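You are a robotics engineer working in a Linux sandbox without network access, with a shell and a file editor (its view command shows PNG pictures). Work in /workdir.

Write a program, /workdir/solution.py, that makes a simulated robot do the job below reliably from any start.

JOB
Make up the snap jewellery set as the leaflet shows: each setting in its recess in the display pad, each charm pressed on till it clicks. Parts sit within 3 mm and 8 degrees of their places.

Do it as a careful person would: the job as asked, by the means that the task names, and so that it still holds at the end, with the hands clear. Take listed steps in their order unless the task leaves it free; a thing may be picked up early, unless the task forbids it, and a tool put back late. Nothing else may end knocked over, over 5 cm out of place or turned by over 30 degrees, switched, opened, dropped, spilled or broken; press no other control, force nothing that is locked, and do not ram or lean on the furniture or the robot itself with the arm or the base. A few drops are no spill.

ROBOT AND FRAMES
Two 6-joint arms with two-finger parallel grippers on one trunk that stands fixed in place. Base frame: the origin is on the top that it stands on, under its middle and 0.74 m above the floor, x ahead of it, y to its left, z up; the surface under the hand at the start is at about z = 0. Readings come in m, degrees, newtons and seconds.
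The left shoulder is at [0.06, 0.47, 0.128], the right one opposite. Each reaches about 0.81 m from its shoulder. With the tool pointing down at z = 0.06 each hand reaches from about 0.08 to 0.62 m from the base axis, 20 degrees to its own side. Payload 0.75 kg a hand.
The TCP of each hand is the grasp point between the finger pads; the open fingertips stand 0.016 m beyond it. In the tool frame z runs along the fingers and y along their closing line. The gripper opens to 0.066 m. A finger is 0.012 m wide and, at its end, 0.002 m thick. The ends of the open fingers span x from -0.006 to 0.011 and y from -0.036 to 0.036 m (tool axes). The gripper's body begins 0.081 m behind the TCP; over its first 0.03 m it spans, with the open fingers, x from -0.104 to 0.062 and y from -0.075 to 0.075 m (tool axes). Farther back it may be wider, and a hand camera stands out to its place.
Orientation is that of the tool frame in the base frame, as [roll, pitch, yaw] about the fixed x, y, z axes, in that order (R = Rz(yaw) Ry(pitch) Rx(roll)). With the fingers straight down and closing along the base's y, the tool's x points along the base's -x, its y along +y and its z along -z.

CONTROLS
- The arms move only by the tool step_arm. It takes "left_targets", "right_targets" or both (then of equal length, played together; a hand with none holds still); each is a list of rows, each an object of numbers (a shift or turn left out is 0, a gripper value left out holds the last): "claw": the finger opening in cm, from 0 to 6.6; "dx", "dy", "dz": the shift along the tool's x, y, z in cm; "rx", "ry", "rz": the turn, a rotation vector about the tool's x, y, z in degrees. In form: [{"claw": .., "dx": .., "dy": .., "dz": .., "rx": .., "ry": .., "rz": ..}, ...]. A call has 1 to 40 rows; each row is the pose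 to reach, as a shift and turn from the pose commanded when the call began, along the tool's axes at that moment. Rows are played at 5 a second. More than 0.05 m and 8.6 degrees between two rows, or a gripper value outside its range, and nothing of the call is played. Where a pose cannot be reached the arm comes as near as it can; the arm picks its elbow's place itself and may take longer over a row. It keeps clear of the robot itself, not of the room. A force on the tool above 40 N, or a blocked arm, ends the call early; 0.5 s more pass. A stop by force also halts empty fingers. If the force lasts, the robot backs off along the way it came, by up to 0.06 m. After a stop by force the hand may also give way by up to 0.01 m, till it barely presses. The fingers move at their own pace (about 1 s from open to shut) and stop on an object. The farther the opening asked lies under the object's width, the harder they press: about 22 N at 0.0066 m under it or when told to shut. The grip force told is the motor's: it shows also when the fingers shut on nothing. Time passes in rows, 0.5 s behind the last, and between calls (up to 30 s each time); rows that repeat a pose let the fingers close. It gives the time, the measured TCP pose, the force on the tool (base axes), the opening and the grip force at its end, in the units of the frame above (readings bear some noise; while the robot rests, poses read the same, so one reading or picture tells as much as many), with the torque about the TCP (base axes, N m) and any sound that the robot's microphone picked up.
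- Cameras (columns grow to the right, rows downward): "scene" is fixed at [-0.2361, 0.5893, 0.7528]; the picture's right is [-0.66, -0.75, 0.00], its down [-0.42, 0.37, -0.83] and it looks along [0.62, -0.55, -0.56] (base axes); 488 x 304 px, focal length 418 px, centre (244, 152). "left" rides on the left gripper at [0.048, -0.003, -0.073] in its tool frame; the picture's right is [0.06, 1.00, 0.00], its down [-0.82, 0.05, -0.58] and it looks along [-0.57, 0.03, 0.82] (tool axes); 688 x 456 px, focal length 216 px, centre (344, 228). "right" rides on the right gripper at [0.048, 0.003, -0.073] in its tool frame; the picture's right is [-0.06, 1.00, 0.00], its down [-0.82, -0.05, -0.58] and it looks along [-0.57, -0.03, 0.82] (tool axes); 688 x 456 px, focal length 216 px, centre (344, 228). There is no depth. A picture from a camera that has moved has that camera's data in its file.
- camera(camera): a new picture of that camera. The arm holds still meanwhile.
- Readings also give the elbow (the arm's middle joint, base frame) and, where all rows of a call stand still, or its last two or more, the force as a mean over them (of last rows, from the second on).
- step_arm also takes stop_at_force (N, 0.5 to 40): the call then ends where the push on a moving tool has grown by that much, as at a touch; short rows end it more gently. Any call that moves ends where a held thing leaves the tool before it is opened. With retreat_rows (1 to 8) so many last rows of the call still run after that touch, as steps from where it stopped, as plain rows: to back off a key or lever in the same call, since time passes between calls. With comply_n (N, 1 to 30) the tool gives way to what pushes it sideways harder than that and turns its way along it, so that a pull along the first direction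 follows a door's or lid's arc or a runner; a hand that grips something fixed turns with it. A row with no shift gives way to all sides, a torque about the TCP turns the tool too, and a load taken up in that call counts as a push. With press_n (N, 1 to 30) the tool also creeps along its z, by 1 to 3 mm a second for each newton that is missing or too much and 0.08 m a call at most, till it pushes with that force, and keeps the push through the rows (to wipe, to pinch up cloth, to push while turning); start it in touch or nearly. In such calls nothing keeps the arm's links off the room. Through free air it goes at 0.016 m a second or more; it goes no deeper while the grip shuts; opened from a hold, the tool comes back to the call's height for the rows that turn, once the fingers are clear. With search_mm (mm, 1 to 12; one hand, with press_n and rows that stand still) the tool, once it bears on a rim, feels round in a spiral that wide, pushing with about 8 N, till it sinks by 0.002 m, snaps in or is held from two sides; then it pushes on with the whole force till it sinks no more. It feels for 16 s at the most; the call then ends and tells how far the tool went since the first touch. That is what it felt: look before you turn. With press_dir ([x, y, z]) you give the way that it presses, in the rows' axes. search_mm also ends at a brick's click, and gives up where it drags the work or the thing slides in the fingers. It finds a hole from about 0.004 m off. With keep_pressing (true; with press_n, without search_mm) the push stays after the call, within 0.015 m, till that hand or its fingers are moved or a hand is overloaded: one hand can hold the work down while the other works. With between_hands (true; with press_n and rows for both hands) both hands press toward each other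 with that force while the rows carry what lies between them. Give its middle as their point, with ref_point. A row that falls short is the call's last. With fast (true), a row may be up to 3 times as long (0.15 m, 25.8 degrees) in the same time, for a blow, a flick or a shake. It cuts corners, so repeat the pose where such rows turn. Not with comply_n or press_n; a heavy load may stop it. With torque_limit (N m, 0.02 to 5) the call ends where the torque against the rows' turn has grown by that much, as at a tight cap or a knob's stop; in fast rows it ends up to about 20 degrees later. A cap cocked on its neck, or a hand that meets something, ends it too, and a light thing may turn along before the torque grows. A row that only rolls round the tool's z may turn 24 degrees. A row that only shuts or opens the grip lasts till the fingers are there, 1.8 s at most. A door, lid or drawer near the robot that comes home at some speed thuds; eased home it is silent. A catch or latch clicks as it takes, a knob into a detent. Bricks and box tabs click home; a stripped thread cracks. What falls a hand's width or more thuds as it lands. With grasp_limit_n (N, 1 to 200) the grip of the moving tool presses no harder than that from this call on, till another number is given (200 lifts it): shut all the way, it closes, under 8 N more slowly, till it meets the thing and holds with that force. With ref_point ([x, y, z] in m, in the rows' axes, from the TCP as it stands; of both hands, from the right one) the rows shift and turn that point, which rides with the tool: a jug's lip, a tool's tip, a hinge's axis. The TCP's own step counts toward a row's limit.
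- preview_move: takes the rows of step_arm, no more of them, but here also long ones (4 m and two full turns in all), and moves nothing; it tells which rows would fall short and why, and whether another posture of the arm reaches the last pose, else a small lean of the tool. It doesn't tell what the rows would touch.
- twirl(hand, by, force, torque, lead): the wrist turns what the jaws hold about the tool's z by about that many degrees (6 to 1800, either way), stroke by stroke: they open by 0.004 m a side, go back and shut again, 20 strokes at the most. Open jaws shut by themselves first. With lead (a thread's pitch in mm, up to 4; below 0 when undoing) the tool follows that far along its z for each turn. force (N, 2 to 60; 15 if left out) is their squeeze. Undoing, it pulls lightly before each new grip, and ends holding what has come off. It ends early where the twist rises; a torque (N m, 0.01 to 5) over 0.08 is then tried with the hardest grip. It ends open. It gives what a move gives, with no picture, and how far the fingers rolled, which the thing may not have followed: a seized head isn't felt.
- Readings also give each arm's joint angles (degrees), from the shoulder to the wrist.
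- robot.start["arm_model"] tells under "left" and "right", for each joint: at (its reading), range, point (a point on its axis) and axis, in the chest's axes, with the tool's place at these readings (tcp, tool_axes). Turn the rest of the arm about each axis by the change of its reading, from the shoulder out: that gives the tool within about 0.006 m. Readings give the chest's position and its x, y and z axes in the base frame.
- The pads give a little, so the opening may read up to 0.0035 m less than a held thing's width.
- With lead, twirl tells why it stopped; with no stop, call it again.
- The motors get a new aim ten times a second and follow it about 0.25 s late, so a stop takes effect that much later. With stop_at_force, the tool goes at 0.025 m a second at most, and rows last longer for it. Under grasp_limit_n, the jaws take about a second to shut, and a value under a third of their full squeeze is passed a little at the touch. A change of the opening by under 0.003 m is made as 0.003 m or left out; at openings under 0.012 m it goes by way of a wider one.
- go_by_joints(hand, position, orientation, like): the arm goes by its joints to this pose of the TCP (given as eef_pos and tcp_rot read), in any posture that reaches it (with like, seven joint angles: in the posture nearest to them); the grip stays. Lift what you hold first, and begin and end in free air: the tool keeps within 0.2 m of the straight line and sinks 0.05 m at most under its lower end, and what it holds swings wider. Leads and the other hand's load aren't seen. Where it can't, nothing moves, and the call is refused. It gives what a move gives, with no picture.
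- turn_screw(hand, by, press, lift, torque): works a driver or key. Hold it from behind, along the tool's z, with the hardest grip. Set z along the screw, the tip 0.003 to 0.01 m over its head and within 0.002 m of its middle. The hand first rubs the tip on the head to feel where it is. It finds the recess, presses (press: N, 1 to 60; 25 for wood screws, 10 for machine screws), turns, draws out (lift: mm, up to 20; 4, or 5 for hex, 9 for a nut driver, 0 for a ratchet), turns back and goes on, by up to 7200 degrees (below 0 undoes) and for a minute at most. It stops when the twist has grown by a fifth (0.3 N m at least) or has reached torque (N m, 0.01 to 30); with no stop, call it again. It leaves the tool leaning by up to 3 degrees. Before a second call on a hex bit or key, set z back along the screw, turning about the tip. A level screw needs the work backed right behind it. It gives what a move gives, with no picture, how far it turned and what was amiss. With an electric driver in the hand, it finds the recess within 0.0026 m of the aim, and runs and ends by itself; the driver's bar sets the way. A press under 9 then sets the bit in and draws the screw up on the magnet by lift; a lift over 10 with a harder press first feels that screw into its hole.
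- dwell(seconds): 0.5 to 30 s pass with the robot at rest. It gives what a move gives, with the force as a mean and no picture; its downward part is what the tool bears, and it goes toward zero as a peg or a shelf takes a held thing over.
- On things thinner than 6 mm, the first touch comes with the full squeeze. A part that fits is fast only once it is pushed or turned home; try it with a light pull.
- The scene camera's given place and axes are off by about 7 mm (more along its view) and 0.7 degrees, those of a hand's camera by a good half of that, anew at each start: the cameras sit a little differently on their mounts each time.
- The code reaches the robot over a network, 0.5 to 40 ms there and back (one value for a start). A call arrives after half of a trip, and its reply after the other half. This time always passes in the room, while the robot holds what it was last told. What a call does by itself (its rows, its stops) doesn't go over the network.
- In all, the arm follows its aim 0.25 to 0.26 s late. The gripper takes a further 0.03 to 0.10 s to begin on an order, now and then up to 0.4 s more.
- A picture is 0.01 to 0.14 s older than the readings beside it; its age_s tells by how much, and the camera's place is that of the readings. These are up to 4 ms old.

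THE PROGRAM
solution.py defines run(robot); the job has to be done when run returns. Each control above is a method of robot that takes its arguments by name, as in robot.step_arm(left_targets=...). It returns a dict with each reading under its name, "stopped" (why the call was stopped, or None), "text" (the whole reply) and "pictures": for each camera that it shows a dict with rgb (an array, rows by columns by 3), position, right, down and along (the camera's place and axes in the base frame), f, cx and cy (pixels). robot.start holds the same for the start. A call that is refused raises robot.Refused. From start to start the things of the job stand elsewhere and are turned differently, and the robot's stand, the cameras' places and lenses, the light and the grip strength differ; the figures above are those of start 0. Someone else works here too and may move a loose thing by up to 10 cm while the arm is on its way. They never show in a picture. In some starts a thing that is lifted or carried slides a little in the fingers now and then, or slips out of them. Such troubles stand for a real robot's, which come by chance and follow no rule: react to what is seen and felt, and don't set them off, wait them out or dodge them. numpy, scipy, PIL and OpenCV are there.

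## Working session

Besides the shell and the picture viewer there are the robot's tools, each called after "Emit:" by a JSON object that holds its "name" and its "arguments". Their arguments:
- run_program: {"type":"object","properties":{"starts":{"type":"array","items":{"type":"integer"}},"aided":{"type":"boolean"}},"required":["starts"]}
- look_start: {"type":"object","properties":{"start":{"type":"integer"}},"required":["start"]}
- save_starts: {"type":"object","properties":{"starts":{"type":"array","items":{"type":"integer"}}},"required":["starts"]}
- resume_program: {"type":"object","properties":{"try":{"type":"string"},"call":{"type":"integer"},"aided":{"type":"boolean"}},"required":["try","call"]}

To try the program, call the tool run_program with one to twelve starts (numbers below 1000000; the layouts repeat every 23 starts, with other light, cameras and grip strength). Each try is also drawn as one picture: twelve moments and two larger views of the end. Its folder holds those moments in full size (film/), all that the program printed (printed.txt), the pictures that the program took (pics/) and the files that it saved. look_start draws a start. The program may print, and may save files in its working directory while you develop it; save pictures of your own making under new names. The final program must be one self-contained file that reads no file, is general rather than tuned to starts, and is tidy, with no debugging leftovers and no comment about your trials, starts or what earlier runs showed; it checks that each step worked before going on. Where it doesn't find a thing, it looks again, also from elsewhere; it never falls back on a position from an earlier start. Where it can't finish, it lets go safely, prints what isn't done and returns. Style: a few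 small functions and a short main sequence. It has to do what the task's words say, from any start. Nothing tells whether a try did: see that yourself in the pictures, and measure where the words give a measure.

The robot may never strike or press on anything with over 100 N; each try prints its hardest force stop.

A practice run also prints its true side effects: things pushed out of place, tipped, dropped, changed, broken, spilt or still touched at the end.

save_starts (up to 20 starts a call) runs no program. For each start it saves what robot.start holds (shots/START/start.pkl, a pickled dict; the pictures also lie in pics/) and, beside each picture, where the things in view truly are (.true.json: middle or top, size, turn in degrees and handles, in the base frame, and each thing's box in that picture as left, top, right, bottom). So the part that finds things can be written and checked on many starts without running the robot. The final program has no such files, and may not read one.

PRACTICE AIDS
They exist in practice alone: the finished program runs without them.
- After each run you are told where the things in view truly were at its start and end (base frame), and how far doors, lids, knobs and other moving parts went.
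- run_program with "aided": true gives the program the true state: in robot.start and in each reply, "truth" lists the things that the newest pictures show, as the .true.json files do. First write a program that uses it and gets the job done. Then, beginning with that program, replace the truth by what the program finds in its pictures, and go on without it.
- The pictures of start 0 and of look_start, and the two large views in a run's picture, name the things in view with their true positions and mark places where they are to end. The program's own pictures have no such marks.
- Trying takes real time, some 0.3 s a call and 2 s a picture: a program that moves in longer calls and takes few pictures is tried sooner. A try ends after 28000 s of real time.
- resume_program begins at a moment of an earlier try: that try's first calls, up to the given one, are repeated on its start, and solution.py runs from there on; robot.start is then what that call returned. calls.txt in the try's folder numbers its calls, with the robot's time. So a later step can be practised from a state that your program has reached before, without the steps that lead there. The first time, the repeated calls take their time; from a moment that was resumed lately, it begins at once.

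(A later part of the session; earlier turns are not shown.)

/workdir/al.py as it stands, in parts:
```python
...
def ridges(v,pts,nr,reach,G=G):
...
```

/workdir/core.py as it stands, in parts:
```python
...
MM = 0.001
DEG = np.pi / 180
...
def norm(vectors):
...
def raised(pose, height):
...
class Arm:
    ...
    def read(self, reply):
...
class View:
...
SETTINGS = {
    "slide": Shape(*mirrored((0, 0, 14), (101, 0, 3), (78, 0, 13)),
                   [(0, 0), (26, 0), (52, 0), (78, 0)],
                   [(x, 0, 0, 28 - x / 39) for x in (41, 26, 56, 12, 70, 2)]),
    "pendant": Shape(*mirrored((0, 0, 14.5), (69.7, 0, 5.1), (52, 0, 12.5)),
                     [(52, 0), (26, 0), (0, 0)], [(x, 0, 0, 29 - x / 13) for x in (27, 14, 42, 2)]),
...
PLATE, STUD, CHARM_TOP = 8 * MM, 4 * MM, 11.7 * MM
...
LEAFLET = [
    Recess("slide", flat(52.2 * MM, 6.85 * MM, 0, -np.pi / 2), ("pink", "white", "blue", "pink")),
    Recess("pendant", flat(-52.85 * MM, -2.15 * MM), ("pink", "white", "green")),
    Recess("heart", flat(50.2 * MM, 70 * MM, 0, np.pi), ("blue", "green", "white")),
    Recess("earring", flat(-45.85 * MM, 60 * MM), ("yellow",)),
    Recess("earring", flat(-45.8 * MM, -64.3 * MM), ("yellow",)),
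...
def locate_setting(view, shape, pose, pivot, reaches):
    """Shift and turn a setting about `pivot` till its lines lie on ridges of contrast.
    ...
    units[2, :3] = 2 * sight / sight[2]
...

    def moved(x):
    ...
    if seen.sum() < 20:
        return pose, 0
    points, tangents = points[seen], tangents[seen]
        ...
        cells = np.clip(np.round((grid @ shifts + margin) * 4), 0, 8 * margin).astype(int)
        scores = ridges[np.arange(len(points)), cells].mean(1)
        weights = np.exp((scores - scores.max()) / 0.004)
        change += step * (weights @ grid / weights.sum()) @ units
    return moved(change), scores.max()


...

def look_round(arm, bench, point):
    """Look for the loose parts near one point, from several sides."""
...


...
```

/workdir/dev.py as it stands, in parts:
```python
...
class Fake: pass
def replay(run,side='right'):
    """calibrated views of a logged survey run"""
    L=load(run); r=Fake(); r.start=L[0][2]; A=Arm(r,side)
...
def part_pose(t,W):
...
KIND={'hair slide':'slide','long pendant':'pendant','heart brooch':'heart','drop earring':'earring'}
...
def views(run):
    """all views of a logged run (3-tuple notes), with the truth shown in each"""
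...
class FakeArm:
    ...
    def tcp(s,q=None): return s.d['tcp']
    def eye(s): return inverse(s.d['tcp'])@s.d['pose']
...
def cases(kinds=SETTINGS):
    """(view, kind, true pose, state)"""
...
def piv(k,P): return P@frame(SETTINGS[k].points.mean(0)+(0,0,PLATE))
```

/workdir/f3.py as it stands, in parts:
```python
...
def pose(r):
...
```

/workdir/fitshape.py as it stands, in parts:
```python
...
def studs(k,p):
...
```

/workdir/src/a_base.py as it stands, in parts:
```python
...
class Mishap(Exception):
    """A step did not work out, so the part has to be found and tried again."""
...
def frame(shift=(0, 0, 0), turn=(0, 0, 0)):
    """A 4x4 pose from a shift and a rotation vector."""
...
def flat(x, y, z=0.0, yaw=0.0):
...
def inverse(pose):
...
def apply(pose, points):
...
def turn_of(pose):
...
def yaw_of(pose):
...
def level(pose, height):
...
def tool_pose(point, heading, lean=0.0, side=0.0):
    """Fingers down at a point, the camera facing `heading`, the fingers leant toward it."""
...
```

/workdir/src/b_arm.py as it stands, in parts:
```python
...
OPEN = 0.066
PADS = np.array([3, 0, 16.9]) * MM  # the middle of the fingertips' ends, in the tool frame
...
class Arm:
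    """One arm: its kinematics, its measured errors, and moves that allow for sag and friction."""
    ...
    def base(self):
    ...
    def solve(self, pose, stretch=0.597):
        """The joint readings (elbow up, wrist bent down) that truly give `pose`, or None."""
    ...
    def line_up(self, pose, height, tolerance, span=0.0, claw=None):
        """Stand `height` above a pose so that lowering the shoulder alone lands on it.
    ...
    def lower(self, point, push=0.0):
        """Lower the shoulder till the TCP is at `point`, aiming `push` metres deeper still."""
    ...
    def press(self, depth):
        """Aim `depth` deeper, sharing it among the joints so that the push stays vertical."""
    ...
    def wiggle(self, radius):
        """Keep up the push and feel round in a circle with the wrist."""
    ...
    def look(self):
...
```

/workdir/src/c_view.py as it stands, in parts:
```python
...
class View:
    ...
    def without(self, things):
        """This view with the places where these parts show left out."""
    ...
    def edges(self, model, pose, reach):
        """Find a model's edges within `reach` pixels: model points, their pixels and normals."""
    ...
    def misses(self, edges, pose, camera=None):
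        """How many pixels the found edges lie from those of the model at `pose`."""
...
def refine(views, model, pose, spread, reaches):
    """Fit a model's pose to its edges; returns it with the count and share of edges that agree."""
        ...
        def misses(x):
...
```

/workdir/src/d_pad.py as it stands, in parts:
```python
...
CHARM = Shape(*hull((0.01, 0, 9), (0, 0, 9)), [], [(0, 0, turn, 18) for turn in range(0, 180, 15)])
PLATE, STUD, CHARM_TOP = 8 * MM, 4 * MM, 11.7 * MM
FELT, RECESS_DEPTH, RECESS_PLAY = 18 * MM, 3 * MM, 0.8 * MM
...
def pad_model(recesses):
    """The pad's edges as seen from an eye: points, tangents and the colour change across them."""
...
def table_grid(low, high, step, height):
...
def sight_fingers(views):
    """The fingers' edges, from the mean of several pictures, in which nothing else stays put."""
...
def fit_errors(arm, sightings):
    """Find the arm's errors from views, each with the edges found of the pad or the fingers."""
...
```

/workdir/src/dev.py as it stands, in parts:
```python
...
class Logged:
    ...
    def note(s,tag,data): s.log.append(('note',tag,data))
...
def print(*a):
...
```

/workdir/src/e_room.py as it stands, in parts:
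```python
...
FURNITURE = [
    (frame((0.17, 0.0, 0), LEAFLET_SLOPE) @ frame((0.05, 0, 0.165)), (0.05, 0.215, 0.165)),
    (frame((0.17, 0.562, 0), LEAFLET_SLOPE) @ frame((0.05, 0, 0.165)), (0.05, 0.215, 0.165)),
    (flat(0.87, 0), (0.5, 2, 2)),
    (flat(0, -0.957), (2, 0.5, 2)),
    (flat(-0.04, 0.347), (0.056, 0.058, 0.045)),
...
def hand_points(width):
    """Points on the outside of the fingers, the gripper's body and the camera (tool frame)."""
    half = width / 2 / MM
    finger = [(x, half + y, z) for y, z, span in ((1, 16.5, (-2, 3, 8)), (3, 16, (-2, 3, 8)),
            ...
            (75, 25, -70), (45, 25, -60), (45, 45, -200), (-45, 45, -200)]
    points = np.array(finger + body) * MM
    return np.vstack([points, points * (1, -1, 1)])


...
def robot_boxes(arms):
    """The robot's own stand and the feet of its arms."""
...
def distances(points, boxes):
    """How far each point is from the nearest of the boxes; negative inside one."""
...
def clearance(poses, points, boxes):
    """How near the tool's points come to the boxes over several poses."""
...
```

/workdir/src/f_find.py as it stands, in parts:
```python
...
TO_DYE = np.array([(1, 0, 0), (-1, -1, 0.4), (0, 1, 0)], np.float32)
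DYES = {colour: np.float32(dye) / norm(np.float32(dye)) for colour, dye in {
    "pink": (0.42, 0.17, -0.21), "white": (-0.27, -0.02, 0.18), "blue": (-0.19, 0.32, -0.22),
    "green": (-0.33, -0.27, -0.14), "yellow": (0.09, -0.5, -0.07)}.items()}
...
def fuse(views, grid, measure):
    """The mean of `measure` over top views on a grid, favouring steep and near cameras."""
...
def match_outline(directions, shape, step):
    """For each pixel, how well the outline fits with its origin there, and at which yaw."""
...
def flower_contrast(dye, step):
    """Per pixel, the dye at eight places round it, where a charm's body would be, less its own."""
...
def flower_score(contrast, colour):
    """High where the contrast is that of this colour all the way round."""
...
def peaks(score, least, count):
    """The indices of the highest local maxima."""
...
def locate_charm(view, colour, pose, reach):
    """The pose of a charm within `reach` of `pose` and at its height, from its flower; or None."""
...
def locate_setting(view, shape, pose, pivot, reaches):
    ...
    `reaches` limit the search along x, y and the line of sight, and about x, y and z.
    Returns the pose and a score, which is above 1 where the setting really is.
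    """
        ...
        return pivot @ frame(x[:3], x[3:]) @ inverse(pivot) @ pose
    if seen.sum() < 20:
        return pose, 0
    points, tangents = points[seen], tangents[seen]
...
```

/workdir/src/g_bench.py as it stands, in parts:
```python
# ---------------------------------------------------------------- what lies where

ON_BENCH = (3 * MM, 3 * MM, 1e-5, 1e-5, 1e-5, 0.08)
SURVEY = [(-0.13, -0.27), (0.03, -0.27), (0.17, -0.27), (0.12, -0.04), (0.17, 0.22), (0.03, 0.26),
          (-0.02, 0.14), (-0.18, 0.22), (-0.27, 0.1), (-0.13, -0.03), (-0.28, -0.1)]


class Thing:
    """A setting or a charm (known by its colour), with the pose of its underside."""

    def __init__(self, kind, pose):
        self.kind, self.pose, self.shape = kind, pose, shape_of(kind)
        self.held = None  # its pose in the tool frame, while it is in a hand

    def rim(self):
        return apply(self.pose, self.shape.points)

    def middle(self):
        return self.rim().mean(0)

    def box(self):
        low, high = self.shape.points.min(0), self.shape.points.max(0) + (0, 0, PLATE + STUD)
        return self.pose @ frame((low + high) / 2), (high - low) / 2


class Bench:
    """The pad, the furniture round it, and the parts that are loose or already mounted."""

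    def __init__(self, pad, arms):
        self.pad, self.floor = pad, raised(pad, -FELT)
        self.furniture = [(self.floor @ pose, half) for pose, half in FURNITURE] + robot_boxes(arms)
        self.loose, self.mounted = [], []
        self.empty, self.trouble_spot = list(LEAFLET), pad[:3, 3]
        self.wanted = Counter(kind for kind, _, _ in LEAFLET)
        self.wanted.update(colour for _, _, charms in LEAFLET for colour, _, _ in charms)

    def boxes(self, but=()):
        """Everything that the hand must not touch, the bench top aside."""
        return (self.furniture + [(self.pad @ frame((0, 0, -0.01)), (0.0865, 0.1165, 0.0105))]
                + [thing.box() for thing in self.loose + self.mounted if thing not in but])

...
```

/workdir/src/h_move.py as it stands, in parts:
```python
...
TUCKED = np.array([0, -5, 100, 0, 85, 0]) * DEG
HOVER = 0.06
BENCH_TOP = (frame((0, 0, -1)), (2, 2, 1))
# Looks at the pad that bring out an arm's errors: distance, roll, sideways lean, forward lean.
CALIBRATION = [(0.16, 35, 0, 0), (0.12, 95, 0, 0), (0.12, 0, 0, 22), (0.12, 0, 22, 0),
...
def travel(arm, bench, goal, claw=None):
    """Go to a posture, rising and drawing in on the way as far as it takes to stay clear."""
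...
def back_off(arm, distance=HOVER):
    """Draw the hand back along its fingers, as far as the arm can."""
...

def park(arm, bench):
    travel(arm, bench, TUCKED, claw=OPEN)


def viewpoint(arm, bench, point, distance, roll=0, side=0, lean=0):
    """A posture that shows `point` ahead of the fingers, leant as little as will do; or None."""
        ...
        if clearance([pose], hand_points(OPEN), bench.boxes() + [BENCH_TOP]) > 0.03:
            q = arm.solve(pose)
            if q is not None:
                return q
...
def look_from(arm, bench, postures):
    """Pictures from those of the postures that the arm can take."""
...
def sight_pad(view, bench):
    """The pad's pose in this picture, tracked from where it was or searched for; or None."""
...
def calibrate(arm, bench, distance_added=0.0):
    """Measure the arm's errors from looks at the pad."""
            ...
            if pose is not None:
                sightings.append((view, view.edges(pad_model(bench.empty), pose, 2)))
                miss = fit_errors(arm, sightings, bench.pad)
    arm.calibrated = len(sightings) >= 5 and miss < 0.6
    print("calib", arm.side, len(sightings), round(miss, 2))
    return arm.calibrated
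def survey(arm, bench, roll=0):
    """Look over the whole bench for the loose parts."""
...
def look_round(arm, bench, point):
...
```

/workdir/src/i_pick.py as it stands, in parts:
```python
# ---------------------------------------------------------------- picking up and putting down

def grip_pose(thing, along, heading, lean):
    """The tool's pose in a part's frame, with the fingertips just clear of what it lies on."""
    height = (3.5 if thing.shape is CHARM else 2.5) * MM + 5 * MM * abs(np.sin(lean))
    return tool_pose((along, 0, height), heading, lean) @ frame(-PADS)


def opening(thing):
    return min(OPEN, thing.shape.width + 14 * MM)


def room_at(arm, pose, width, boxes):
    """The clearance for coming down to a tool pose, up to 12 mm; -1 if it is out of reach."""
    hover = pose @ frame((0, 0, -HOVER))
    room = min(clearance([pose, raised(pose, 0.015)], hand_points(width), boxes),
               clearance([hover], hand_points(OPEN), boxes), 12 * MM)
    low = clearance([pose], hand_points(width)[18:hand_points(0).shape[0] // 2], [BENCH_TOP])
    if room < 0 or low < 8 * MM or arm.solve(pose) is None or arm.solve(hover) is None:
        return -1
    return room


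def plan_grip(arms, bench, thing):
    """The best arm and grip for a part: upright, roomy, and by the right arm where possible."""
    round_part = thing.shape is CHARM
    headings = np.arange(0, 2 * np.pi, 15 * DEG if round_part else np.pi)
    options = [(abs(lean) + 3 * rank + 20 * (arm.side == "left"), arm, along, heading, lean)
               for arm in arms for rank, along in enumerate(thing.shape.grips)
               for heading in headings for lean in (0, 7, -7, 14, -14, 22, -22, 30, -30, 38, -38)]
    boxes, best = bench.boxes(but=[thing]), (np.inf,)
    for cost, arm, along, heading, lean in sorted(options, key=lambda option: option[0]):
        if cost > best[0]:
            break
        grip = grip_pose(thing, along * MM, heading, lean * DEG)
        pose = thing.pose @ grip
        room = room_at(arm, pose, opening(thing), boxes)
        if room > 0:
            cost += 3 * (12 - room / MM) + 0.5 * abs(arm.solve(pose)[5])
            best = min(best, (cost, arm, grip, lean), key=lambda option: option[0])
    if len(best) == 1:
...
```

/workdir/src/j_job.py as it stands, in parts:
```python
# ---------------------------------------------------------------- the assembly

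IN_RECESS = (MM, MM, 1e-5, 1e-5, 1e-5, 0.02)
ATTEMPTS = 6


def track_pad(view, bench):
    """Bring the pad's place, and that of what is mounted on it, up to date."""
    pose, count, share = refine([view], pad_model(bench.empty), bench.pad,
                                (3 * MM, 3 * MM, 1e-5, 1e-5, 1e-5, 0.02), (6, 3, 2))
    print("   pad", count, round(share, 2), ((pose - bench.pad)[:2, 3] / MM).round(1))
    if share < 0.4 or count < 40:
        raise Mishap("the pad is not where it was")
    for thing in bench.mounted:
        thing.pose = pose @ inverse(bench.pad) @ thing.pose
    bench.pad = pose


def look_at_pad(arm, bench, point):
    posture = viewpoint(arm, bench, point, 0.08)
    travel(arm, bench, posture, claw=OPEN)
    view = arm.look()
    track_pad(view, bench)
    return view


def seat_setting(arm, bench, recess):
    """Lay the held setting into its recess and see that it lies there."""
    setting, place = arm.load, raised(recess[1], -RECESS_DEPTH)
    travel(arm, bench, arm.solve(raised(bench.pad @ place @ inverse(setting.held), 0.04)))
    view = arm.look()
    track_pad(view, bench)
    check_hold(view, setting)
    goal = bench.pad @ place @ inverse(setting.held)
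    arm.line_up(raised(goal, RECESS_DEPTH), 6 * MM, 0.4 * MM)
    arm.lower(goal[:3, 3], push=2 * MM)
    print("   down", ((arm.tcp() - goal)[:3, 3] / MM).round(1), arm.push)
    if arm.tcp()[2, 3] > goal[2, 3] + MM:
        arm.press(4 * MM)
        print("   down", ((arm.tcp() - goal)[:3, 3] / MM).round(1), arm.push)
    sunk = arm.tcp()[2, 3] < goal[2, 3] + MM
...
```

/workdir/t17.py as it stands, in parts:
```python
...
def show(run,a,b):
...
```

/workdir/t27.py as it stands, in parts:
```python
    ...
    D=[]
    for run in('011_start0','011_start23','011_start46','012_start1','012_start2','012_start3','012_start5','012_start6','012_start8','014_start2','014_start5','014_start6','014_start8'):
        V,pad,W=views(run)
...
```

View /workdir/v/a.png

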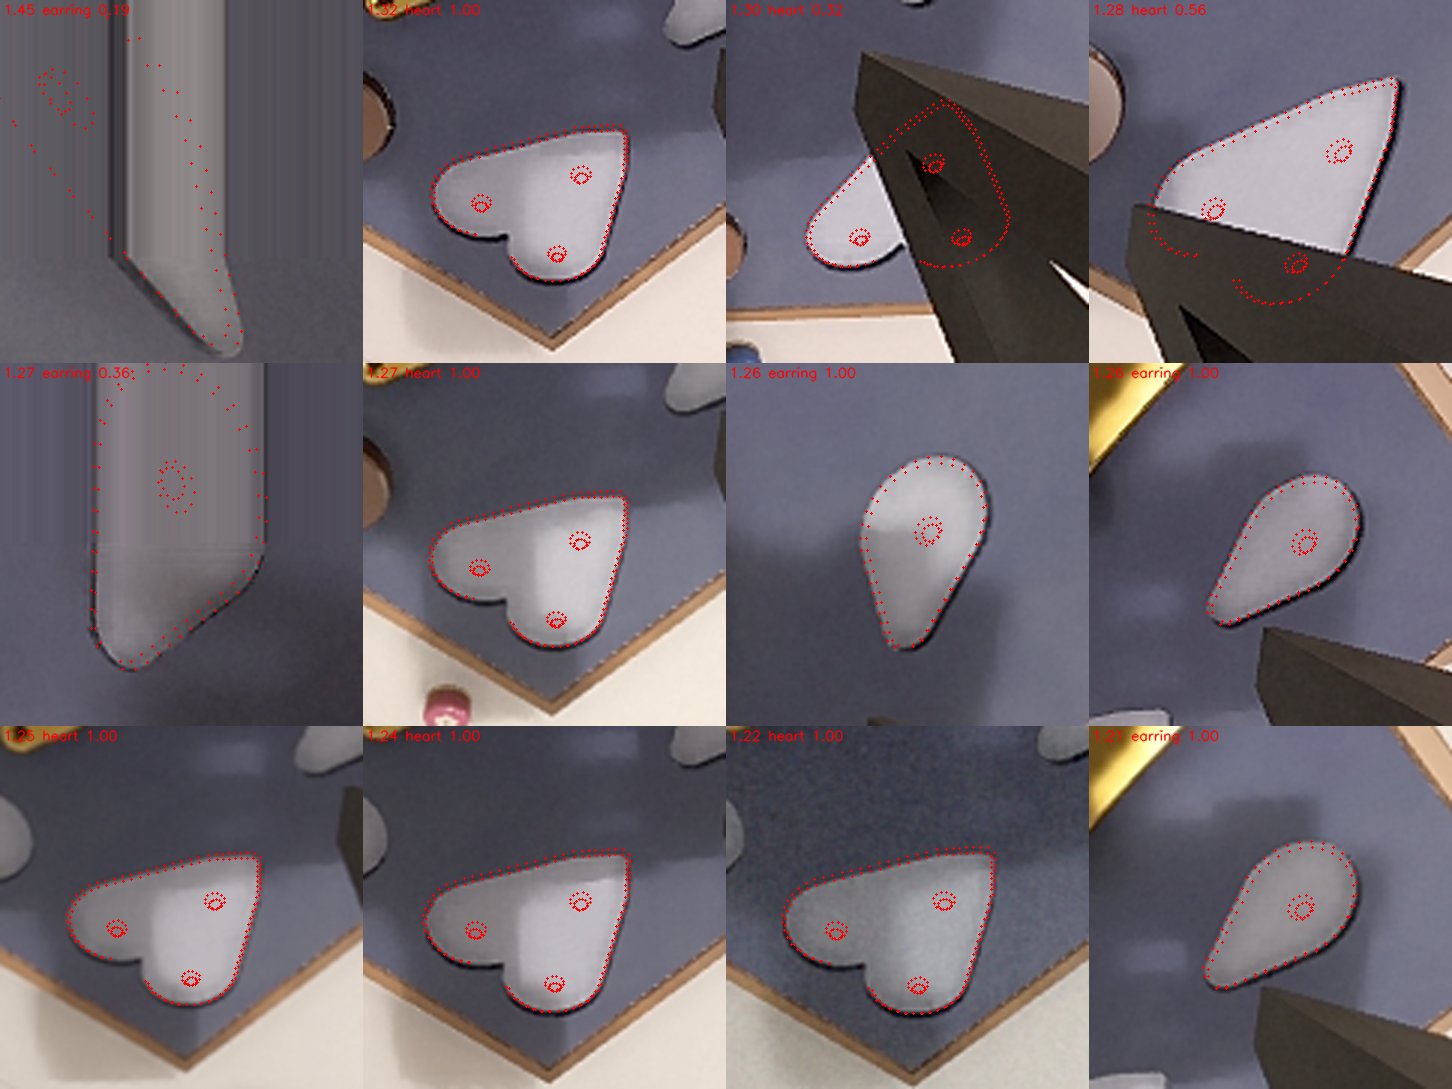

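```bash
cd /workdir && python - <<'EOF'
def sub(f,a,b,cnt=1):
    s=open(f).read(); assert a in s,(f,a); open(f,'w').write(s.replace(a,b,cnt))
f='src/f_find.py'
sub(f,'''        scores = ridges[np.arange(len(points)), cells].mean(1)
''','''        hits = ridges[np.arange(len(points)), cells]
        scores = hits.mean(1)
''')
sub(f,'''    return moved(change), scores.max()
''','''    best, studs = hits[scores.argmax()], points[:, 2] > PLATE + STUD / 2
    return moved(change), (best[~studs].mean(), best[studs].mean() if studs.any() else 9, seen.mean())
''')
sub(f,'return pose, 0','return pose, (0,0,0)')
EOF
cat src/[a-z]_*.py > core.py
cat > t30.py <<'EOF'
from dev import *
np.set_printoptions(precision=2,floatmode='fixed',sign=' ',linewidth=220)
C=list(cases()); R=(8*MM,8*MM,2*MM,0,0,.1); N=[]; PP=[]
for v,k,P,t,st in C:
    T=[]
    if st=='pad':
        for r in LEAFLET[2:]:
            if not any(KIND.get(u['name'])==r.kind and u['centre'][2]>0.015 for u in v.d['truth']): T.append((r.kind,raised(v.d['pad']@r.place,-2*MM)))
    for kk,P0 in T:
        Q,s=locate_setting(v,SETTINGS[kk],P0,piv(kk,P0),R); N.append(s)
    if t['tilt']<6: PP.append((k,locate_setting(v,SETTINGS[k],P,piv(k,P),R)[1]))
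N=np.array(N); N=N[N[:,2]>0.4]; print('neg',np.sort(N[:,1])[-12:])
for k in SETTINGS:
    X=np.array([s for kk,s in PP if kk==k]); print(k,np.sort(X[:,0])[:5],np.sort(X[:,1])[:8],np.median(X,0),np.sort(X[:,2])[:5])
# far views
for run in('012_start1','012_start6','012_start8'):
    V,pad,W=views(run); pos=[];neg=[]
    for v in V:
        if v.tag in('survey','look_round') and v.arm.side=='right':
            for t in v.truth:
                k=KIND.get(t['name'])
                if k and t['tilt']<2:
                    P=part_pose(t,W)
                    if norm(v.pose[:3,3]-P[:3,3])<0.33: pos.append((*locate_setting(v,SETTINGS[k],P,piv(k,P),(4*MM,4*MM,0,0,0,.06))[1],list(SETTINGS).index(k)))
        if v.tag=='survey':
            for r in LEAFLET:
                P=pad@r.place
                if norm(v.pose[:3,3]-P[:3,3])<0.33: neg.append(locate_setting(v,SETTINGS[r.kind],P,piv(r.kind,P),(8*MM,8*MM,0,0,0,.06))[1])
    pos=np.array(pos);neg=np.array(neg); pos=pos[pos[:,2]>.8]; neg=neg[neg[:,2]>.8]
    print(run,len(pos),np.sort(pos[:,0])[:5],np.sort(pos[:,1])[:6],np.median(pos,0),'neg',len(neg),np.sort(neg[:,1])[-5:])
EOF
python t30.py
```

```text
neg [ 0.28  0.29  0.30  0.31  0.31  0.31  0.33  0.34  0.38  0.41  0.50  0.52]
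slide [ 1.29  1.33  1.36  1.37  1.38] [ 1.37  1.42  1.42  1.43  1.44  1.45  1.47  1.48] [ 1.59  1.57  1.00] [ 0.78  0.81  0.84  0.84  0.84]
pendant [ 1.12  1.19  1.20  1.26  1.27] [ 0.94  1.04  1.05  1.14  1.14  1.14  1.15  1.18] [ 1.49  1.41  0.90] [ 0.77  0.78  0.85  0.86  0.86]
heart [ 1.26  1.29  1.37  1.38  1.39] [ 1.03  1.05  1.07  1.08  1.13  1.14  1.16  1.16] [ 1.57  1.35  0.89] [ 0.87  0.87  0.87  0.87  0.88]
earring [ 1.33  1.34  1.37  1.37  1.41] [ 1.06  1.32  1.39  1.46  1.46  1.47  1.48  1.48] [ 1.44  1.48  0.79] [ 0.77  0.77  0.77  0.78  0.78]
012_start1 41 [ 1.16  1.16  1.17  1.17  1.24] [ 0.53  0.67  0.84  0.95  1.06  1.07] [ 1.55  1.31  1.00  1.00] neg 36 [ 1.36  1.48  1.50  1.59  1.60]
012_start6 73 [ 1.21  1.25  1.30  1.32  1.32] [ 0.97  0.98  0.99  0.99  0.99  1.00] [ 1.74  1.29  1.00  1.00] neg 42 [ 1.54  1.59  1.61  1.64  1.65]
012_start8 16 [ 1.33  1.36  1.50  1.52  1.52] [ 0.84  0.93  0.93  0.95  0.96  1.04] [ 1.65  1.14  0.94  2.00] neg 5 [ 0.11  0.19  0.20  0.24  0.53]
```

```bash
cd /workdir && python - <<'EOF'
def sub(f,a,b,cnt=1):
    s=open(f).read(); assert a in s,(f,a); open(f,'w').write(s.replace(a,b,cnt))
f='src/f_find.py'
sub(f,'''    best, studs = hits[scores.argmax()], points[:, 2] > PLATE + STUD / 2
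    return moved(change), (best[~studs].mean(), best[studs].mean() if studs.any() else 9, seen.mean())
''','''    best, studs = hits[scores.argmax()], points[:, 2] > PLATE + STUD / 2
    there = best[~studs].mean() > 1 and (studs.sum() < 12 or best[studs].mean() > 0.7)
    print("      fit", round(best[~studs].mean(), 2), round(best[studs].sum() / max(studs.sum(), 1), 2), round(seen.mean(), 2))
    return moved(change) if there else None
''')
sub(f,'''    if seen.sum() < 20:
        return pose, (0,0,0)''','''    if seen.mean() < 0.25:
        return None''')
sub(f,'''    Returns the pose and a score, which is above 1 where the setting really is.''','''    Returns the pose, or None if its outline or its studs do not show.''')

f='src/e_room.py'
s=open(f).read()
a=s.index('    half = width / 2 / MM'); b=s.index('    points = np.array(finger + body)')
s=s[:a]+'''    sections = ((3, 16.9, -3, 9), (5.5, 8, -6, 11), (8.5, 0, -8, 12), (15, -14, -14, 15),
                (23, -30, -21, 20), (27, -50, -27, 29))
    finger = [(x, width / 2 / MM + y, z) for thickness, z, back, front in sections
              for x in (back, (back + front) / 2, front) for y in (0, thickness)]
    body = [(-104, 35, -83), (-104, 35, -128), (-22, 75, -70), (22, 75, -70), (-30, 75, -105),
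            (30, 75, -105), (62, 12, -75), (48, 12, -66), (45, 45, -200), (-45, 45, -200)]
'''+s[b:]
open(f,'w').write(s)

open('src/g_bench.py','w').write('''# ---------------------------------------------------------------- what lies where

# How far to search for a setting: along x, y and the line of sight, and about x, y and z.
ON_BENCH = (8 * MM, 8 * MM, 0, 0, 0, 6 * DEG)
ON_PAD = (6 * MM, 6 * MM, 2 * MM, 6 * DEG, 6 * DEG, 6 * DEG)
IN_RECESS = (2 * MM, 2 * MM, 0, 0, 0, 2 * DEG)
IN_HAND = (10 * MM, 0, 4 * MM, 0, 12 * DEG, 0)


class Thing:
    """A setting or a charm (known by its colour), with the pose of its underside."""

    def __init__(self, kind, pose):
        self.kind, self.pose, self.shape = kind, pose, SETTINGS.get(kind, CHARM)
        self.held, self.width = None, None  # its pose in the tool frame and its width there

    def rim(self):
        return apply(self.pose, self.shape.points)

    def middle(self):
        return self.rim().mean(0)

    def box(self):
        low, high = self.shape.points.min(0), self.shape.points.max(0) + (0, 0, PLATE + STUD)
        return self.pose @ frame((low + high) / 2), (high - low) / 2

    def sight(self, view, reaches=None, pivot=None):
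        """Correct its pose from a picture; False if it does not show near there."""
        if self.shape is CHARM:
            pose = locate_charm(view, self.kind, self.pose, 7 * MM)
        else:
            if reaches is None:
                reaches = ON_PAD if self.middle()[2] > FELT / 3 else ON_BENCH
            if pivot is None:
                pivot = self.pose @ frame(self.shape.points.mean(0) + (0, 0, PLATE))
            pose = locate_setting(view, self.shape, self.pose, pivot, reaches)
        self.pose = self.pose if pose is None else pose
        return pose is not None


class Bench:
    """The pad, the furniture round it, and the parts that are loose or already mounted."""

    def __init__(self, pad, arms):
        self.pad, self.floor = pad, raised(pad, -FELT)
        self.furniture = [(self.floor @ pose, half) for pose, half in FURNITURE] + robot_boxes(arms)
        self.loose, self.mounted = [], []
        self.empty, self.trouble_spot = list(LEAFLET), pad[:3, 3]
        self.wanted = Counter(kind for recess in LEAFLET for kind in (recess.kind, *recess.colours))

    def boxes(self, but=()):
        """Everything that the hand must not touch, the bench top aside."""
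        return (self.furniture + [(self.pad @ frame((0, 0, -FELT / 2)), (0.0865, 0.1165, FELT / 2))]
                + [thing.box() for thing in self.loose + self.mounted if thing not in but])

    def mount(self, thing):
        self.loose.remove(thing)
        self.mounted.append(thing)
        self.wanted[thing.kind] -= 1

    def move_pad(self, pose):
        for thing in self.mounted:
            thing.pose = pose @ inverse(self.pad) @ thing.pose
        self.pad = pose

    def surface(self, points):
        """The points moved up or down onto the bench top or the pad's felt."""
        on_pad = (np.abs(apply(inverse(self.pad), points)[..., :2]) < (0.086, 0.116)).all(-1)
        return np.concatenate([points[..., :2], FELT * on_pad[..., None]], -1)

    def scan(self, views, low, high):
        """Find anew the loose parts that lie between two corners."""
        step = 1.4 * MM
        grid = self.surface(table_grid(low - 0.05, high + 0.05, step, 0))
        self.loose = [thing for thing in self.loose if (thing.middle()[:2] < low).any()
                      or (thing.middle()[:2] > high).any()]
        known = self.furniture + [thing.box() for thing in self.loose + self.mounted]
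        free = distances(grid + (0, 0, 5 * MM), known) > 2 * MM

        def missing(kind):
            return self.wanted[kind] - sum(thing.kind == kind for thing in self.loose)

        def add(thing):
            cells = ((thing.rim() - grid[0, 0])[:, 1::-1] / step).round().astype(np.int32)
            inside = cv2.fillConvexPoly(np.zeros(free.shape, np.uint8), cv2.convexHull(cells), 1)
            free[cv2.dilate(inside, np.ones((5, 5))) > 0] = False
            self.loose.append(thing)
            print("   found", thing.kind, thing.pose[:3, 3].round(3), round(float(score[index]), 2))

        directions = fuse(views, grid + (0, 0, PLATE), edge_directions).astype(np.float32)
        for kind in filter(missing, SETTINGS):
            score, yaw = match_outline(directions * free[..., None], SETTINGS[kind], step)
            for index in peaks(score * free, 0.6, 12):
                thing = Thing(kind, flat(*grid[index], yaw[index]))
                near = sorted(views, key=lambda view: norm(view.pose[:3, 3] - thing.middle()))[:3]
                if missing(kind) and free[index] and any(thing.sight(v, ON_BENCH) for v in near):
                    add(thing)
        contrast = flower_contrast(fuse(views, grid + (0, 0, CHARM_TOP), lambda t: t @ TO_DYE), step)
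        for colour in DYES:
            score = flower_score(contrast, colour) * free
            for index in peaks(score, 0.1, missing(colour)):
                add(Thing(colour, flat(*grid[index])))


''')

f='src/h_move.py'
sub(f,'HOVER = 0.06\n','HOVER = 0.06\nSTRETCH = 0.58  # plans keep the wrist this near the shoulder, to leave room for corrections\n')
sub(f,'''# Looks at the pad that''','''# Where to look for the parts, measured from the pad.
SURVEY = [(-0.13, -0.27), (0.03, -0.27), (0.17, -0.27), (0.12, -0.04), (0.17, 0.22), (0.03, 0.26),
          (-0.02, 0.14), (-0.18, 0.22), (-0.27, 0.1), (-0.13, -0.03), (-0.28, -0.1)]
# Looks at the pad that''')
sub(f,'''            q = arm.solve(pose)
            if q is not None:''','''            q = arm.solve(pose, STRETCH + 0.01)
            if q is not None:''')
sub(f,'''                sightings.append((view, view.edges(pad_model(bench.empty), pose, 2)))
                miss = fit_errors(arm, sightings, bench.pad)
    arm.calibrated = len(sightings) >= 5 and miss < 0.6
    print("calib", arm.side, len(sightings), round(miss, 2))''','''                sightings.append((view, view.edges(pad_model(bench.empty), pose, 2), bench.pad))
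                fit_errors(arm, sightings)
    if len(sightings) >= 4:
        fingers = sight_fingers([view for view, _, _ in sightings])
        miss = fit_errors(arm, sightings + [fingers])
        arm.calibrated = miss < 0.6
        print("calib", arm.side, len(sightings), round(miss, 2))''')

open('src/i_pick.py','w').write('''# ---------------------------------------------------------------- picking up and putting down

Plan = namedtuple("Plan", "arm hold width direct")  # `direct`: fit for assembly, not just to move it
SPARE = 12 * MM  # how much wider than a part the fingers open for it


def hold_for(grip, flip, lean=0.0, height=3.5 * MM):
    """The tool's pose in a part's frame, the fingertips `height` above what the part lies on."""
    x, y, turn, _ = grip
    point = (x * MM, y * MM, height + 5 * MM * abs(np.sin(lean)))
    return tool_pose(point, turn * DEG + flip, lean) @ frame(-PADS)


def room_at(arm, pose, width, boxes):
    """The clearance for coming down to a tool pose, up to 12 mm; -1 if it is out of reach."""
    hover, points = pose @ frame((0, 0, -HOVER)), hand_points(min(width, OPEN))
    room = min(clearance([pose, raised(pose, 0.015)], points, boxes),
               clearance([hover], hand_points(OPEN), boxes), 12 * MM)
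    if room < 0 or clearance([pose], points[points[:, 2] < -0.02], [BENCH_TOP]) < 8 * MM:
        return -1
    return -1 if any(arm.solve(p, STRETCH) is None for p in (pose, hover)) else room


def plan_grip(arms, bench, thing, target):
    """The best arm and grip for a part: upright, roomy, and by the right arm where possible."""
    options = [(abs(lean) + 2 * rank * (thing.shape is not CHARM) + 25 * (arm is not arms[0]),
                arm, grip, flip, lean * DEG)
               for arm in arms for rank, grip in enumerate(thing.shape.grips) for flip in (0, np.pi)
               for lean in (0, 7, -7, 14, -14, 22, -22, 30, -30, 38, -38)]
    boxes, least, best = bench.boxes(but=[thing]), np.inf, None
    for cost, arm, grip, flip, lean in sorted(options, key=lambda option: option[0]):
        if cost > least:
            break
        hold, width = hold_for(grip, flip, lean), grip[3] * MM
        room = room_at(arm, thing.pose @ hold, width + SPARE, boxes)
        if room < 0:
            continue
        direct = arm is arms[0] and abs(lean) < 15 * DEG and (
            target is None or room_at(arm, target @ hold, width + SPARE, boxes) > 2 * MM)
        cost += 3 * (12 - room / MM) + 0.5 * abs(arm.solve(thing.pose @ hold)[5]) + 10 * (not direct)
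        if cost < least:
            least, best = cost, Plan(arm, hold if direct else raised(hold, -1.5 * MM), width, direct)
    if best is None:
        raise Mishap("there is no way to grip it")
    return best


def pick_up(bench, thing, plan):
    """Take a loose part off the bench and note how it sits in the hand."""
    arm, bench.trouble_spot = plan.arm, thing.middle()
    travel(arm, bench, arm.solve(thing.pose @ plan.hold @ frame((0, 0, -HOVER))), claw=OPEN)
    if not thing.sight(arm.look()):
        raise Mishap("it is no longer there")
    goal = thing.pose @ plan.hold
    arm.line_up(goal, 0.016, 1.2 * MM, claw=plan.width + SPARE)
    for _ in range(3):
        arm.lower(goal[:3, 3])
        print("   at", (apply(inverse(goal), arm.tcp()[:3, 3]) / MM).round(1), arm.push)
        if abs(arm.tcp()[2, 3] - goal[2, 3]) < 0.9 * MM:
            break
    arm.grip(0)
    if not -4 * MM < arm.width - plan.width < 2 * MM:
        raise Mishap("the fingers did not close on it")
    view = arm.look()
    centring = frame((0, -apply(inverse(view.tcp), goal[:3, 3])[1], 0))
    thing.pose = level(view.tcp @ centring @ inverse(view.tcp) @ thing.pose, thing.pose[2, 3])
    if not thing.sight(view):
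        raise Mishap("it does not show between the fingers")
    thing.held, thing.width = inverse(view.tcp) @ thing.pose, plan.width
    print("   grip", round((arm.width - plan.width) / MM, 1), (apply(thing.held @ plan.hold, (0, 0, 0)) / MM).round(1))
    bench.loose.remove(thing)
    arm.load = thing
    back_off(arm)


def check_hold(view, thing):
    """See how the part sits in the fingers now; False if it does not show there."""
    before = thing.held
    thing.pose = view.tcp @ thing.held
    there = thing.sight(view, IN_HAND, view.tcp @ frame(PADS))
    thing.held = inverse(view.tcp) @ thing.pose
    change = frame(-PADS) @ thing.held @ inverse(before) @ frame(PADS)
    print("   held", (change[:3, 3] / MM).round(1), (turn_of(change) / DEG).round(1))
    return there and view.width > thing.width - 4 * MM


def let_go(arm, rise=HOVER):
    width, arm.load = arm.load.width, None
    arm.grip(width + 8 * MM)
    back_off(arm, rise)


def staging_place(arm, right, bench, thing):
    """A free place near by where this arm can leave the part for an upright grip of the right."""
    spots = apply(bench.floor, table_grid((-0.22, -0.32), (0.14, 0.27), 0.02, 0).reshape(-1, 3))
    boxes, grip = bench.boxes(), thing.shape.grips[0]
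    reach = norm((spots - apply(right.base(), right.pivots[1]))[:, :2])
    spots = spots[(reach > 0.25) & (reach < 0.54) & (distances(spots, boxes) > 0.025)]
    spots = spots[np.argsort(norm(spots - thing.pose[:3, 3]))]
    for gap, spot, turn in itertools.product((0.02, 0.008), spots, (0, 30, -30, 60, -60, 90, -90)):
        pose = flat(*spot, yaw_of(thing.pose) + turn * DEG) @ flat(-grip[0] * MM, 0)
        if (distances(apply(pose, thing.shape.points), boxes).min() > gap
                and room_at(arm, pose @ inverse(thing.held), thing.width + SPARE, boxes) > gap / 2
                and any(room_at(right, pose @ hold_for(grip, flip), grip[3] * MM + SPARE, boxes)
                        > gap / 2 for flip in (0, np.pi))):
            return pose
    raise Mishap("there is no free place to put it down")


def put_down(arm, right, bench):
    """Leave the held part on the bench, handy for the right arm."""
    thing = arm.load
    pose = staging_place(arm, right, bench, thing)
    travel(arm, bench, arm.solve(pose @ inverse(thing.held) @ frame((0, 0, -HOVER))))
    check_hold(arm.look(), thing)
    goal = pose @ inverse(thing.held)
    arm.line_up(goal, 0.016, 2 * MM)
    arm.lower(goal[:3, 3], push=2 * MM)
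    thing.pose = level(arm.tcp() @ thing.held, 0)
    bench.loose.append(thing)
    let_go(arm)


def fetch(arms, bench, kind, target=None):
    """Get a part of this kind into the right hand, by way of a better place if it lies badly."""
    right, left = arms
    for _ in range(4):
        things = [thing for thing in bench.loose if thing.kind == kind]
        if not things:
            raise Mishap("it was not found")
        thing = min(things, key=lambda t: norm((t.pose - bench.pad)[:2, 3]))
        plan = plan_grip(arms, bench, thing, target)
        print(kind, plan.arm.side, plan.direct, round(np.arccos(-plan.hold[2, 2]) / DEG), thing.pose[:3, 3].round(3))
        if plan.arm is left:
            park(right, bench)
            if not left.calibrated:
                if not calibrate(left, bench, 0.05):
                    raise Mishap("the left camera did not find the pad")
                plan = plan_grip(arms, bench, thing, target)
        if plan.arm is right:
            park(left, bench)
        pick_up(bench, thing, plan)
        if plan.direct:
            return thing
        put_down(plan.arm, right, bench)
    raise Mishap("it could not be brought within reach")


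''')
sub('src/h_move.py','''def park(arm, bench):
    travel(arm, bench, TUCKED, claw=OPEN)''','''def park(arm, bench):
    """Draw the arm back to its own side, if it is not there."""
    if abs(arm.q[0]) > 15 * DEG or arm.tcp()[2, 3] < 0.12:
        travel(arm, bench, TUCKED, claw=OPEN)''')

open('src/j_job.py','w').write('''# ---------------------------------------------------------------- the assembly

ATTEMPTS = 6


def track_pad(view, bench):
    """Bring the pad's place, and that of what is mounted on it, up to date."""
    pose, count, share = refine([view.without(bench.mounted)], pad_model(bench.empty), bench.pad,
                                (3 * MM, 3 * MM, 1e-5, 1e-5, 1e-5, 0.02), (6, 3, 2))
    print("   pad", count, round(share, 2), ((pose - bench.pad)[:2, 3] / MM).round(1))
    if share < 0.4 or count < 30:
        raise Mishap("the pad is not where it was")
    bench.move_pad(pose)


def check_load(arm, bench):
    """Over the pad, see exactly where the held part and the pad are; returns the view."""
    view = arm.look()
    if not check_hold(view, arm.load):
        raise Mishap("it slipped in the fingers")
    view = view.without([arm.load])
    track_pad(view, bench)
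    return view


def seat_setting(arm, bench, recess):
    """Lay the held setting into its recess and see that it lies there."""
    setting, place = arm.load, raised(recess.place, -RECESS_DEPTH)
    travel(arm, bench, arm.solve(raised(bench.pad @ place @ inverse(setting.held), 0.04)))
    check_load(arm, bench)
    goal = bench.pad @ place @ inverse(setting.held)
    span = norm(apply(setting.held, setting.shape.points)[:, :2]).max()
    arm.line_up(raised(goal, RECESS_DEPTH), 6 * MM, 0.4 * MM, span)
    print("   above", ((arm.landing_miss(raised(goal, RECESS_DEPTH))) / MM).round(1), "roll", round(arm.q[5] / DEG))
    arm.lower(goal[:3, 3], push=2 * MM)
    print("   down", ((arm.tcp() - goal)[:3, 3] / MM).round(1), arm.push)
    for radius in (2.5, 3.5, 4.5):
        arm.wiggle(radius * MM)
        print("   wiggled", ((arm.tcp() - goal)[:3, 3] / MM).round(1), arm.push)
        if arm.tcp()[2, 3] < goal[2, 3] + 0.8 * MM:
            break
    setting.pose, bench.trouble_spot = bench.pad @ place, goal[:3, 3]
    bench.loose.append(setting)
    let_go(arm)
    travel(arm, bench, viewpoint(arm, bench, setting.middle(), 0.08), claw=OPEN)
    view = arm.look()
    track_pad(view.without([setting]), bench)
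    if not setting.sight(view):
        raise Mishap("it does not show in its recess")
    off = setting.rim() - apply(bench.pad @ place, setting.shape.points)
    print("   seated", round(norm(off[:, :2]).max() / MM, 1), (off.mean(0) / MM).round(1), round(off[:, 2].max() / MM, 1), (turn_of(inverse(place) @ setting.pose) / DEG).round(1))
    if off[:, 2].mean() > 2 * MM or off[:, 2].max() > 3.5 * MM or norm(off[:, :2]).max() > 2.5 * MM:
        raise Mishap("it rests on the rim of its recess")
    setting.pose = bench.pad @ place
    bench.empty = [other for other in bench.empty if other is not recess]
    bench.mount(setting)
    return setting


def roomiest(arm, bench, setting, seat, held, width):
    """The turn about a stud that leaves the fingers the most room, with the least wrist roll."""
    boxes, options = bench.boxes(but=[setting]), []
    for turn in np.arange(0, 2 * np.pi, 15 * DEG):
        pose = seat @ flat(0, 0, 0, turn) @ inverse(held)
        room = min(room_at(arm, pose, width, boxes), 7 * MM)
        if room > 0:
            options.append((0.7 * abs(arm.solve(pose)[5]) - room / MM, turn))
    if not options:
        raise Mishap("the stud is out of reach")
    return flat(0, 0, 0, min(options)[1])


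def press_home(arm, most, goal):
    """Push down in steps till the charm snaps or the push has reached `most` newtons."""
    for _ in range(most // 4):
        print("      ", ((arm.tcp() - goal)[:3, 3] / MM).round(1), arm.push, arm.snapped)
        if arm.snapped or arm.push > most - 2:
            break
        arm.press(4 * MM)
    print("     =", ((arm.tcp() - goal)[:3, 3] / MM).round(1), arm.push, arm.snapped)


def press_with_tips(arm, charm):
    """Press on the charm's top with the shut fingers."""
    arm.grip(0)
    goal = tool_pose(apply(charm.pose, (0, 0, CHARM_TOP)), yaw_of(arm.tcp()) + np.pi) @ frame(-PADS)
    arm.line_up(goal, 10 * MM, 0.7 * MM)
    arm.lower(goal[:3, 3], push=2 * MM)
    press_home(arm, 32, goal)
    back_off(arm, 0.03)


def mount_charm(arm, bench, setting, x, y):
    """Set the held charm on a stud and press it on till it snaps."""
    charm, stud = arm.load, flat(x * MM, y * MM, PLATE)
    stud = stud @ roomiest(arm, bench, setting, setting.pose @ stud, charm.held, charm.width + 8 * MM)
    travel(arm, bench, arm.solve(raised(setting.pose @ stud @ inverse(charm.held), 0.04)
                                 @ frame((-0.025, 0, 0))))
    view = check_load(arm, bench)
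    before = setting.pose
    setting.sight(view.without(t for t in bench.mounted if t.shape is CHARM), IN_RECESS)
    print("   set", ((before - setting.pose)[:2, 3] / MM).round(1))
    goal = setting.pose @ stud @ inverse(charm.held)
    arm.snapped = False
    arm.line_up(raised(goal, STUD), 6 * MM, 0.45 * MM)
    print("   above", ((arm.landing_miss(raised(goal, STUD))) / MM).round(1), "roll", round(arm.q[5] / DEG))
    arm.lower(goal[:3, 3], push=2 * MM)
    if arm.tcp()[2, 3] > goal[2, 3] + 2.5 * MM:
        print("   down", ((arm.tcp() - goal)[:3, 3] / MM).round(1), arm.push)
        arm.wiggle(2.5 * MM)
    press_home(arm, 20, goal)
    charm.pose, bench.trouble_spot = setting.pose @ stud, goal[:3, 3]
    bench.loose.append(charm)
    let_go(arm, 0.03)
    if not arm.snapped:
        press_with_tips(arm, charm)
    if not arm.snapped:
        raise Mishap("it did not snap on")
    bench.mount(charm)


def recover(arms, bench):
    """After a mishap: put down what is still held, draw back and see where things lie."""
    right, left = arms
    for arm in arms:
        if arm.load:
            bench.trouble_spot = arm.tcp()[:3, 3]
            if arm.width > arm.load.width - 4 * MM:
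                back_off(arm, 0.03)
                put_down(arm, right, bench)
            arm.load = None
        if arm.tcp()[2, 3] < 0.06:
            arm.grip(arm.width + 8 * MM)
            back_off(arm)
    park(left, bench)
    look_round(right, bench, bench.trouble_spot)


def fit_part(arms, bench, kind, target, fit, *where):
    """Fetch a part and fit it, looking for it again and starting over when that goes wrong."""
    for attempt in range(ATTEMPTS):
        try:
            if attempt:
                recover(arms, bench)
            if not any(thing.kind == kind for thing in bench.loose):
                survey(arms[0], bench, (0, 45, -45)[attempt % 3])
            fetch(arms, bench, kind, None if target is None else bench.pad @ target)
            return fit(arms[0], bench, *where)
        except (Mishap, arms[0].robot.Refused) as trouble:
            print(f"!!! {kind}: {trouble}")
    raise Mishap(f"the {kind} part could not be fitted")


def set_up(robot):
    """Clear the left arm away, find the pad, measure the right arm against it, find the parts."""
    arms = right, left = Arm(robot, "right"), Arm(robot, "left")
    bench = Bench(flat(0.33, -0.2, FELT), arms)
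    park(left, bench)
    view, = look_from(right, bench, [viewpoint(right, bench, bench.pad[:3, 3], 0.26, 45)])
    pose = sight_pad(view, bench)
    pad = flat(pose[0, 3], pose[1, 3], FELT, 0 if abs(yaw_of(pose)) < 7 * DEG else yaw_of(pose))
    fit_errors(right, [(view, view.edges(pad_model(LEAFLET), pose, 2), pad)])
    calibrate(right, Bench(pad, arms))
    bench = Bench(pad, arms)
    robot.note('calib', (right.errors, bench.pad))
    survey(right, bench)
    return arms, bench


def run(robot):
    arms, bench = set_up(robot)
    settings = [fit_part(arms, bench, recess.kind, recess.place, seat_setting, recess)
                for recess in LEAFLET]
    for setting, recess in zip(settings, LEAFLET):
        for colour, stud in zip(recess.colours, setting.shape.studs):
            fit_part(arms, bench, colour, None, mount_charm, setting, *stud)
    look_from(arms[0], bench, [viewpoint(arms[0], bench, bench.pad[:3, 3], 0.12)])
    park(arms[0], bench)
    print("ALL DONE")


''')
EOF
./build.sh "" && cat > t31.py <<'EOF'
from dev import *
np.set_printoptions(precision=2,floatmode='fixed',sign=' ',linewidth=220)
import sys
for run in('012_start2','012_start6'):
    V,pad,W=views(run); pad=level(pad,FELT); L=load(run); r=Fake(); r.start=L[0][2]; arms=[Arm(r,'right'),Arm(r,'left')]
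    for A in arms:
        S=[]; b=Bench(pad,arms)
        for v in [v for v in V if v.tag=='calibrate' and v.arm.side==A.side][:9]:
            A.errors=v.arm.errors; v.arm=A; v.place(); p=sight_pad(v,b)
            if p is not None: S.append((v,v.edges(pad_model(LEAFLET),p,2),pad))
        print(A.side,len(S),fit_errors(A,S),A.errors[6:9]/MM); F=sight_fingers([s[0] for s in S]); print(len(F[1][0]),fit_errors(A,S+[F]),A.errors[6:9]/MM,F[0].misses(F[1],A.tcp(F[0].q),A.tcp(F[0].q)@A.eye()).std())
    b=Bench(pad,arms); U=[v for v in V if v.tag=='survey'][:11]
    for v in U: v.arm=arms[0]; v.place()
    t0=time.time(); b.scan(U,b.floor[:2,3]-0.4,b.floor[:2,3]+(0.23,0.36)); print(time.time()-t0)
    for t in b.loose:
        t0=time.time(); tg=[pad@r.place for r in LEAFLET if r.kind==t.kind]
        try: p=plan_grip(arms,b,t,tg[0] if tg else None); print(t.kind,p.arm.side,p.direct,round(np.arccos(-p.hold[2,2])/DEG),p.width,round(time.time()-t0,1))
        except Mishap as e: print(t.kind,e)
EOF
python t31.py 2>&1 | grep -v "found [pwbgy][ihlre][niuel]"
```

```text
right 9 0.12428496831409419 [ 4.17 -1.75 -0.85]
344 0.1396321268571531 [ 4.62 -1.20 -0.92] 0.14933515802557687
left 7 0.11994465510451484 [ 0.17 -1.51 -2.51]
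350 0.12775513089020815 [-0.11 -2.85 -0.26] 0.2171597676652113
      fit 1.76 1.44 1.0
   found slide [ 0.58  0.07  0.00] 0.91
      fit 1.54 0.92 1.0
      fit 1.74 1.24 0.88
   found heart [ 0.40  0.01  0.00] 0.76
      fit 1.28 1.28 1.0
   found earring [ 0.50 -0.24  0.00] 0.88
      fit 1.56 0.99 1.0
   found earring [ 0.48  0.15  0.00] 0.82
11.79224419593811
slide left False 22 0.02694871794871795 1.4
pendant right True 0 0.026923076923076925 0.1
heart right True 7 0.0533 0.1
earring right True 0 0.026000000000000002 0.2
earring left False 0 0.039 1.0
pink right True 0 0.018000000000000002 0.3
pink right True 0 0.018000000000000002 0.4
pink right True 7 0.018000000000000002 0.8
white right True 0 0.018000000000000002 0.4
white right True 0 0.018000000000000002 0.4
white right True 0 0.018000000000000002 0.6
blue right True 0 0.018000000000000002 0.4
blue right True 0 0.018000000000000002 0.4
green right True 0 0.018000000000000002 0.4
green right True 0 0.018000000000000002 0.5
yellow right True 0 0.018000000000000002 0.4
yellow right True 0 0.018000000000000002 0.2
right 9 0.13299054314352438 [ 0.59 -0.41 -2.89]
356 0.14150025800738708 [ 0.83 -0.59 -3.07] 0.20159760200598792
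left 7 0.12029107616943599 [-0.04 -1.33  0.98]
346 0.12812646946259332 [-0.24 -2.81  3.62] 0.1674437125172179
      fit 1.95 1.63 1.0
   found slide [ 0.45  0.07  0.00] 0.92
      fit 1.36 1.14 1.0
      fit 1.9 1.41 0.76
   found heart [ 0.34  0.04  0.00] 0.78
      fit 1.32 1.35 1.0
   found earring [ 0.18 -0.23  0.00] 0.85
      fit 1.37 1.27 1.0
   found earring [ 0.20 -0.31  0.00] 0.84
10.531461954116821
slide left False 7 0.02733333333333333 1.2
pendant right True 0 0.026923076923076925 0.0
heart right True 7 0.0533 0.1
earring right True 0 0.026000000000000002 0.1
earring right True 0 0.026000000000000002 0.0
pink right True 0 0.018000000000000002 0.3
pink right True 0 0.018000000000000002 0.3
pink right True 0 0.018000000000000002 0.3
white right True 0 0.018000000000000002 0.3
white right True 0 0.018000000000000002 0.3
white right True 0 0.018000000000000002 0.3
blue right True 0 0.018000000000000002 0.2
blue right True 0 0.018000000000000002 0.3
green right True 7 0.018000000000000002 0.6
green right True 0 0.018000000000000002 0.3
yellow right True 0 0.018000000000000002 0.3
yellow right True 0 0.018000000000000002 0.3
```

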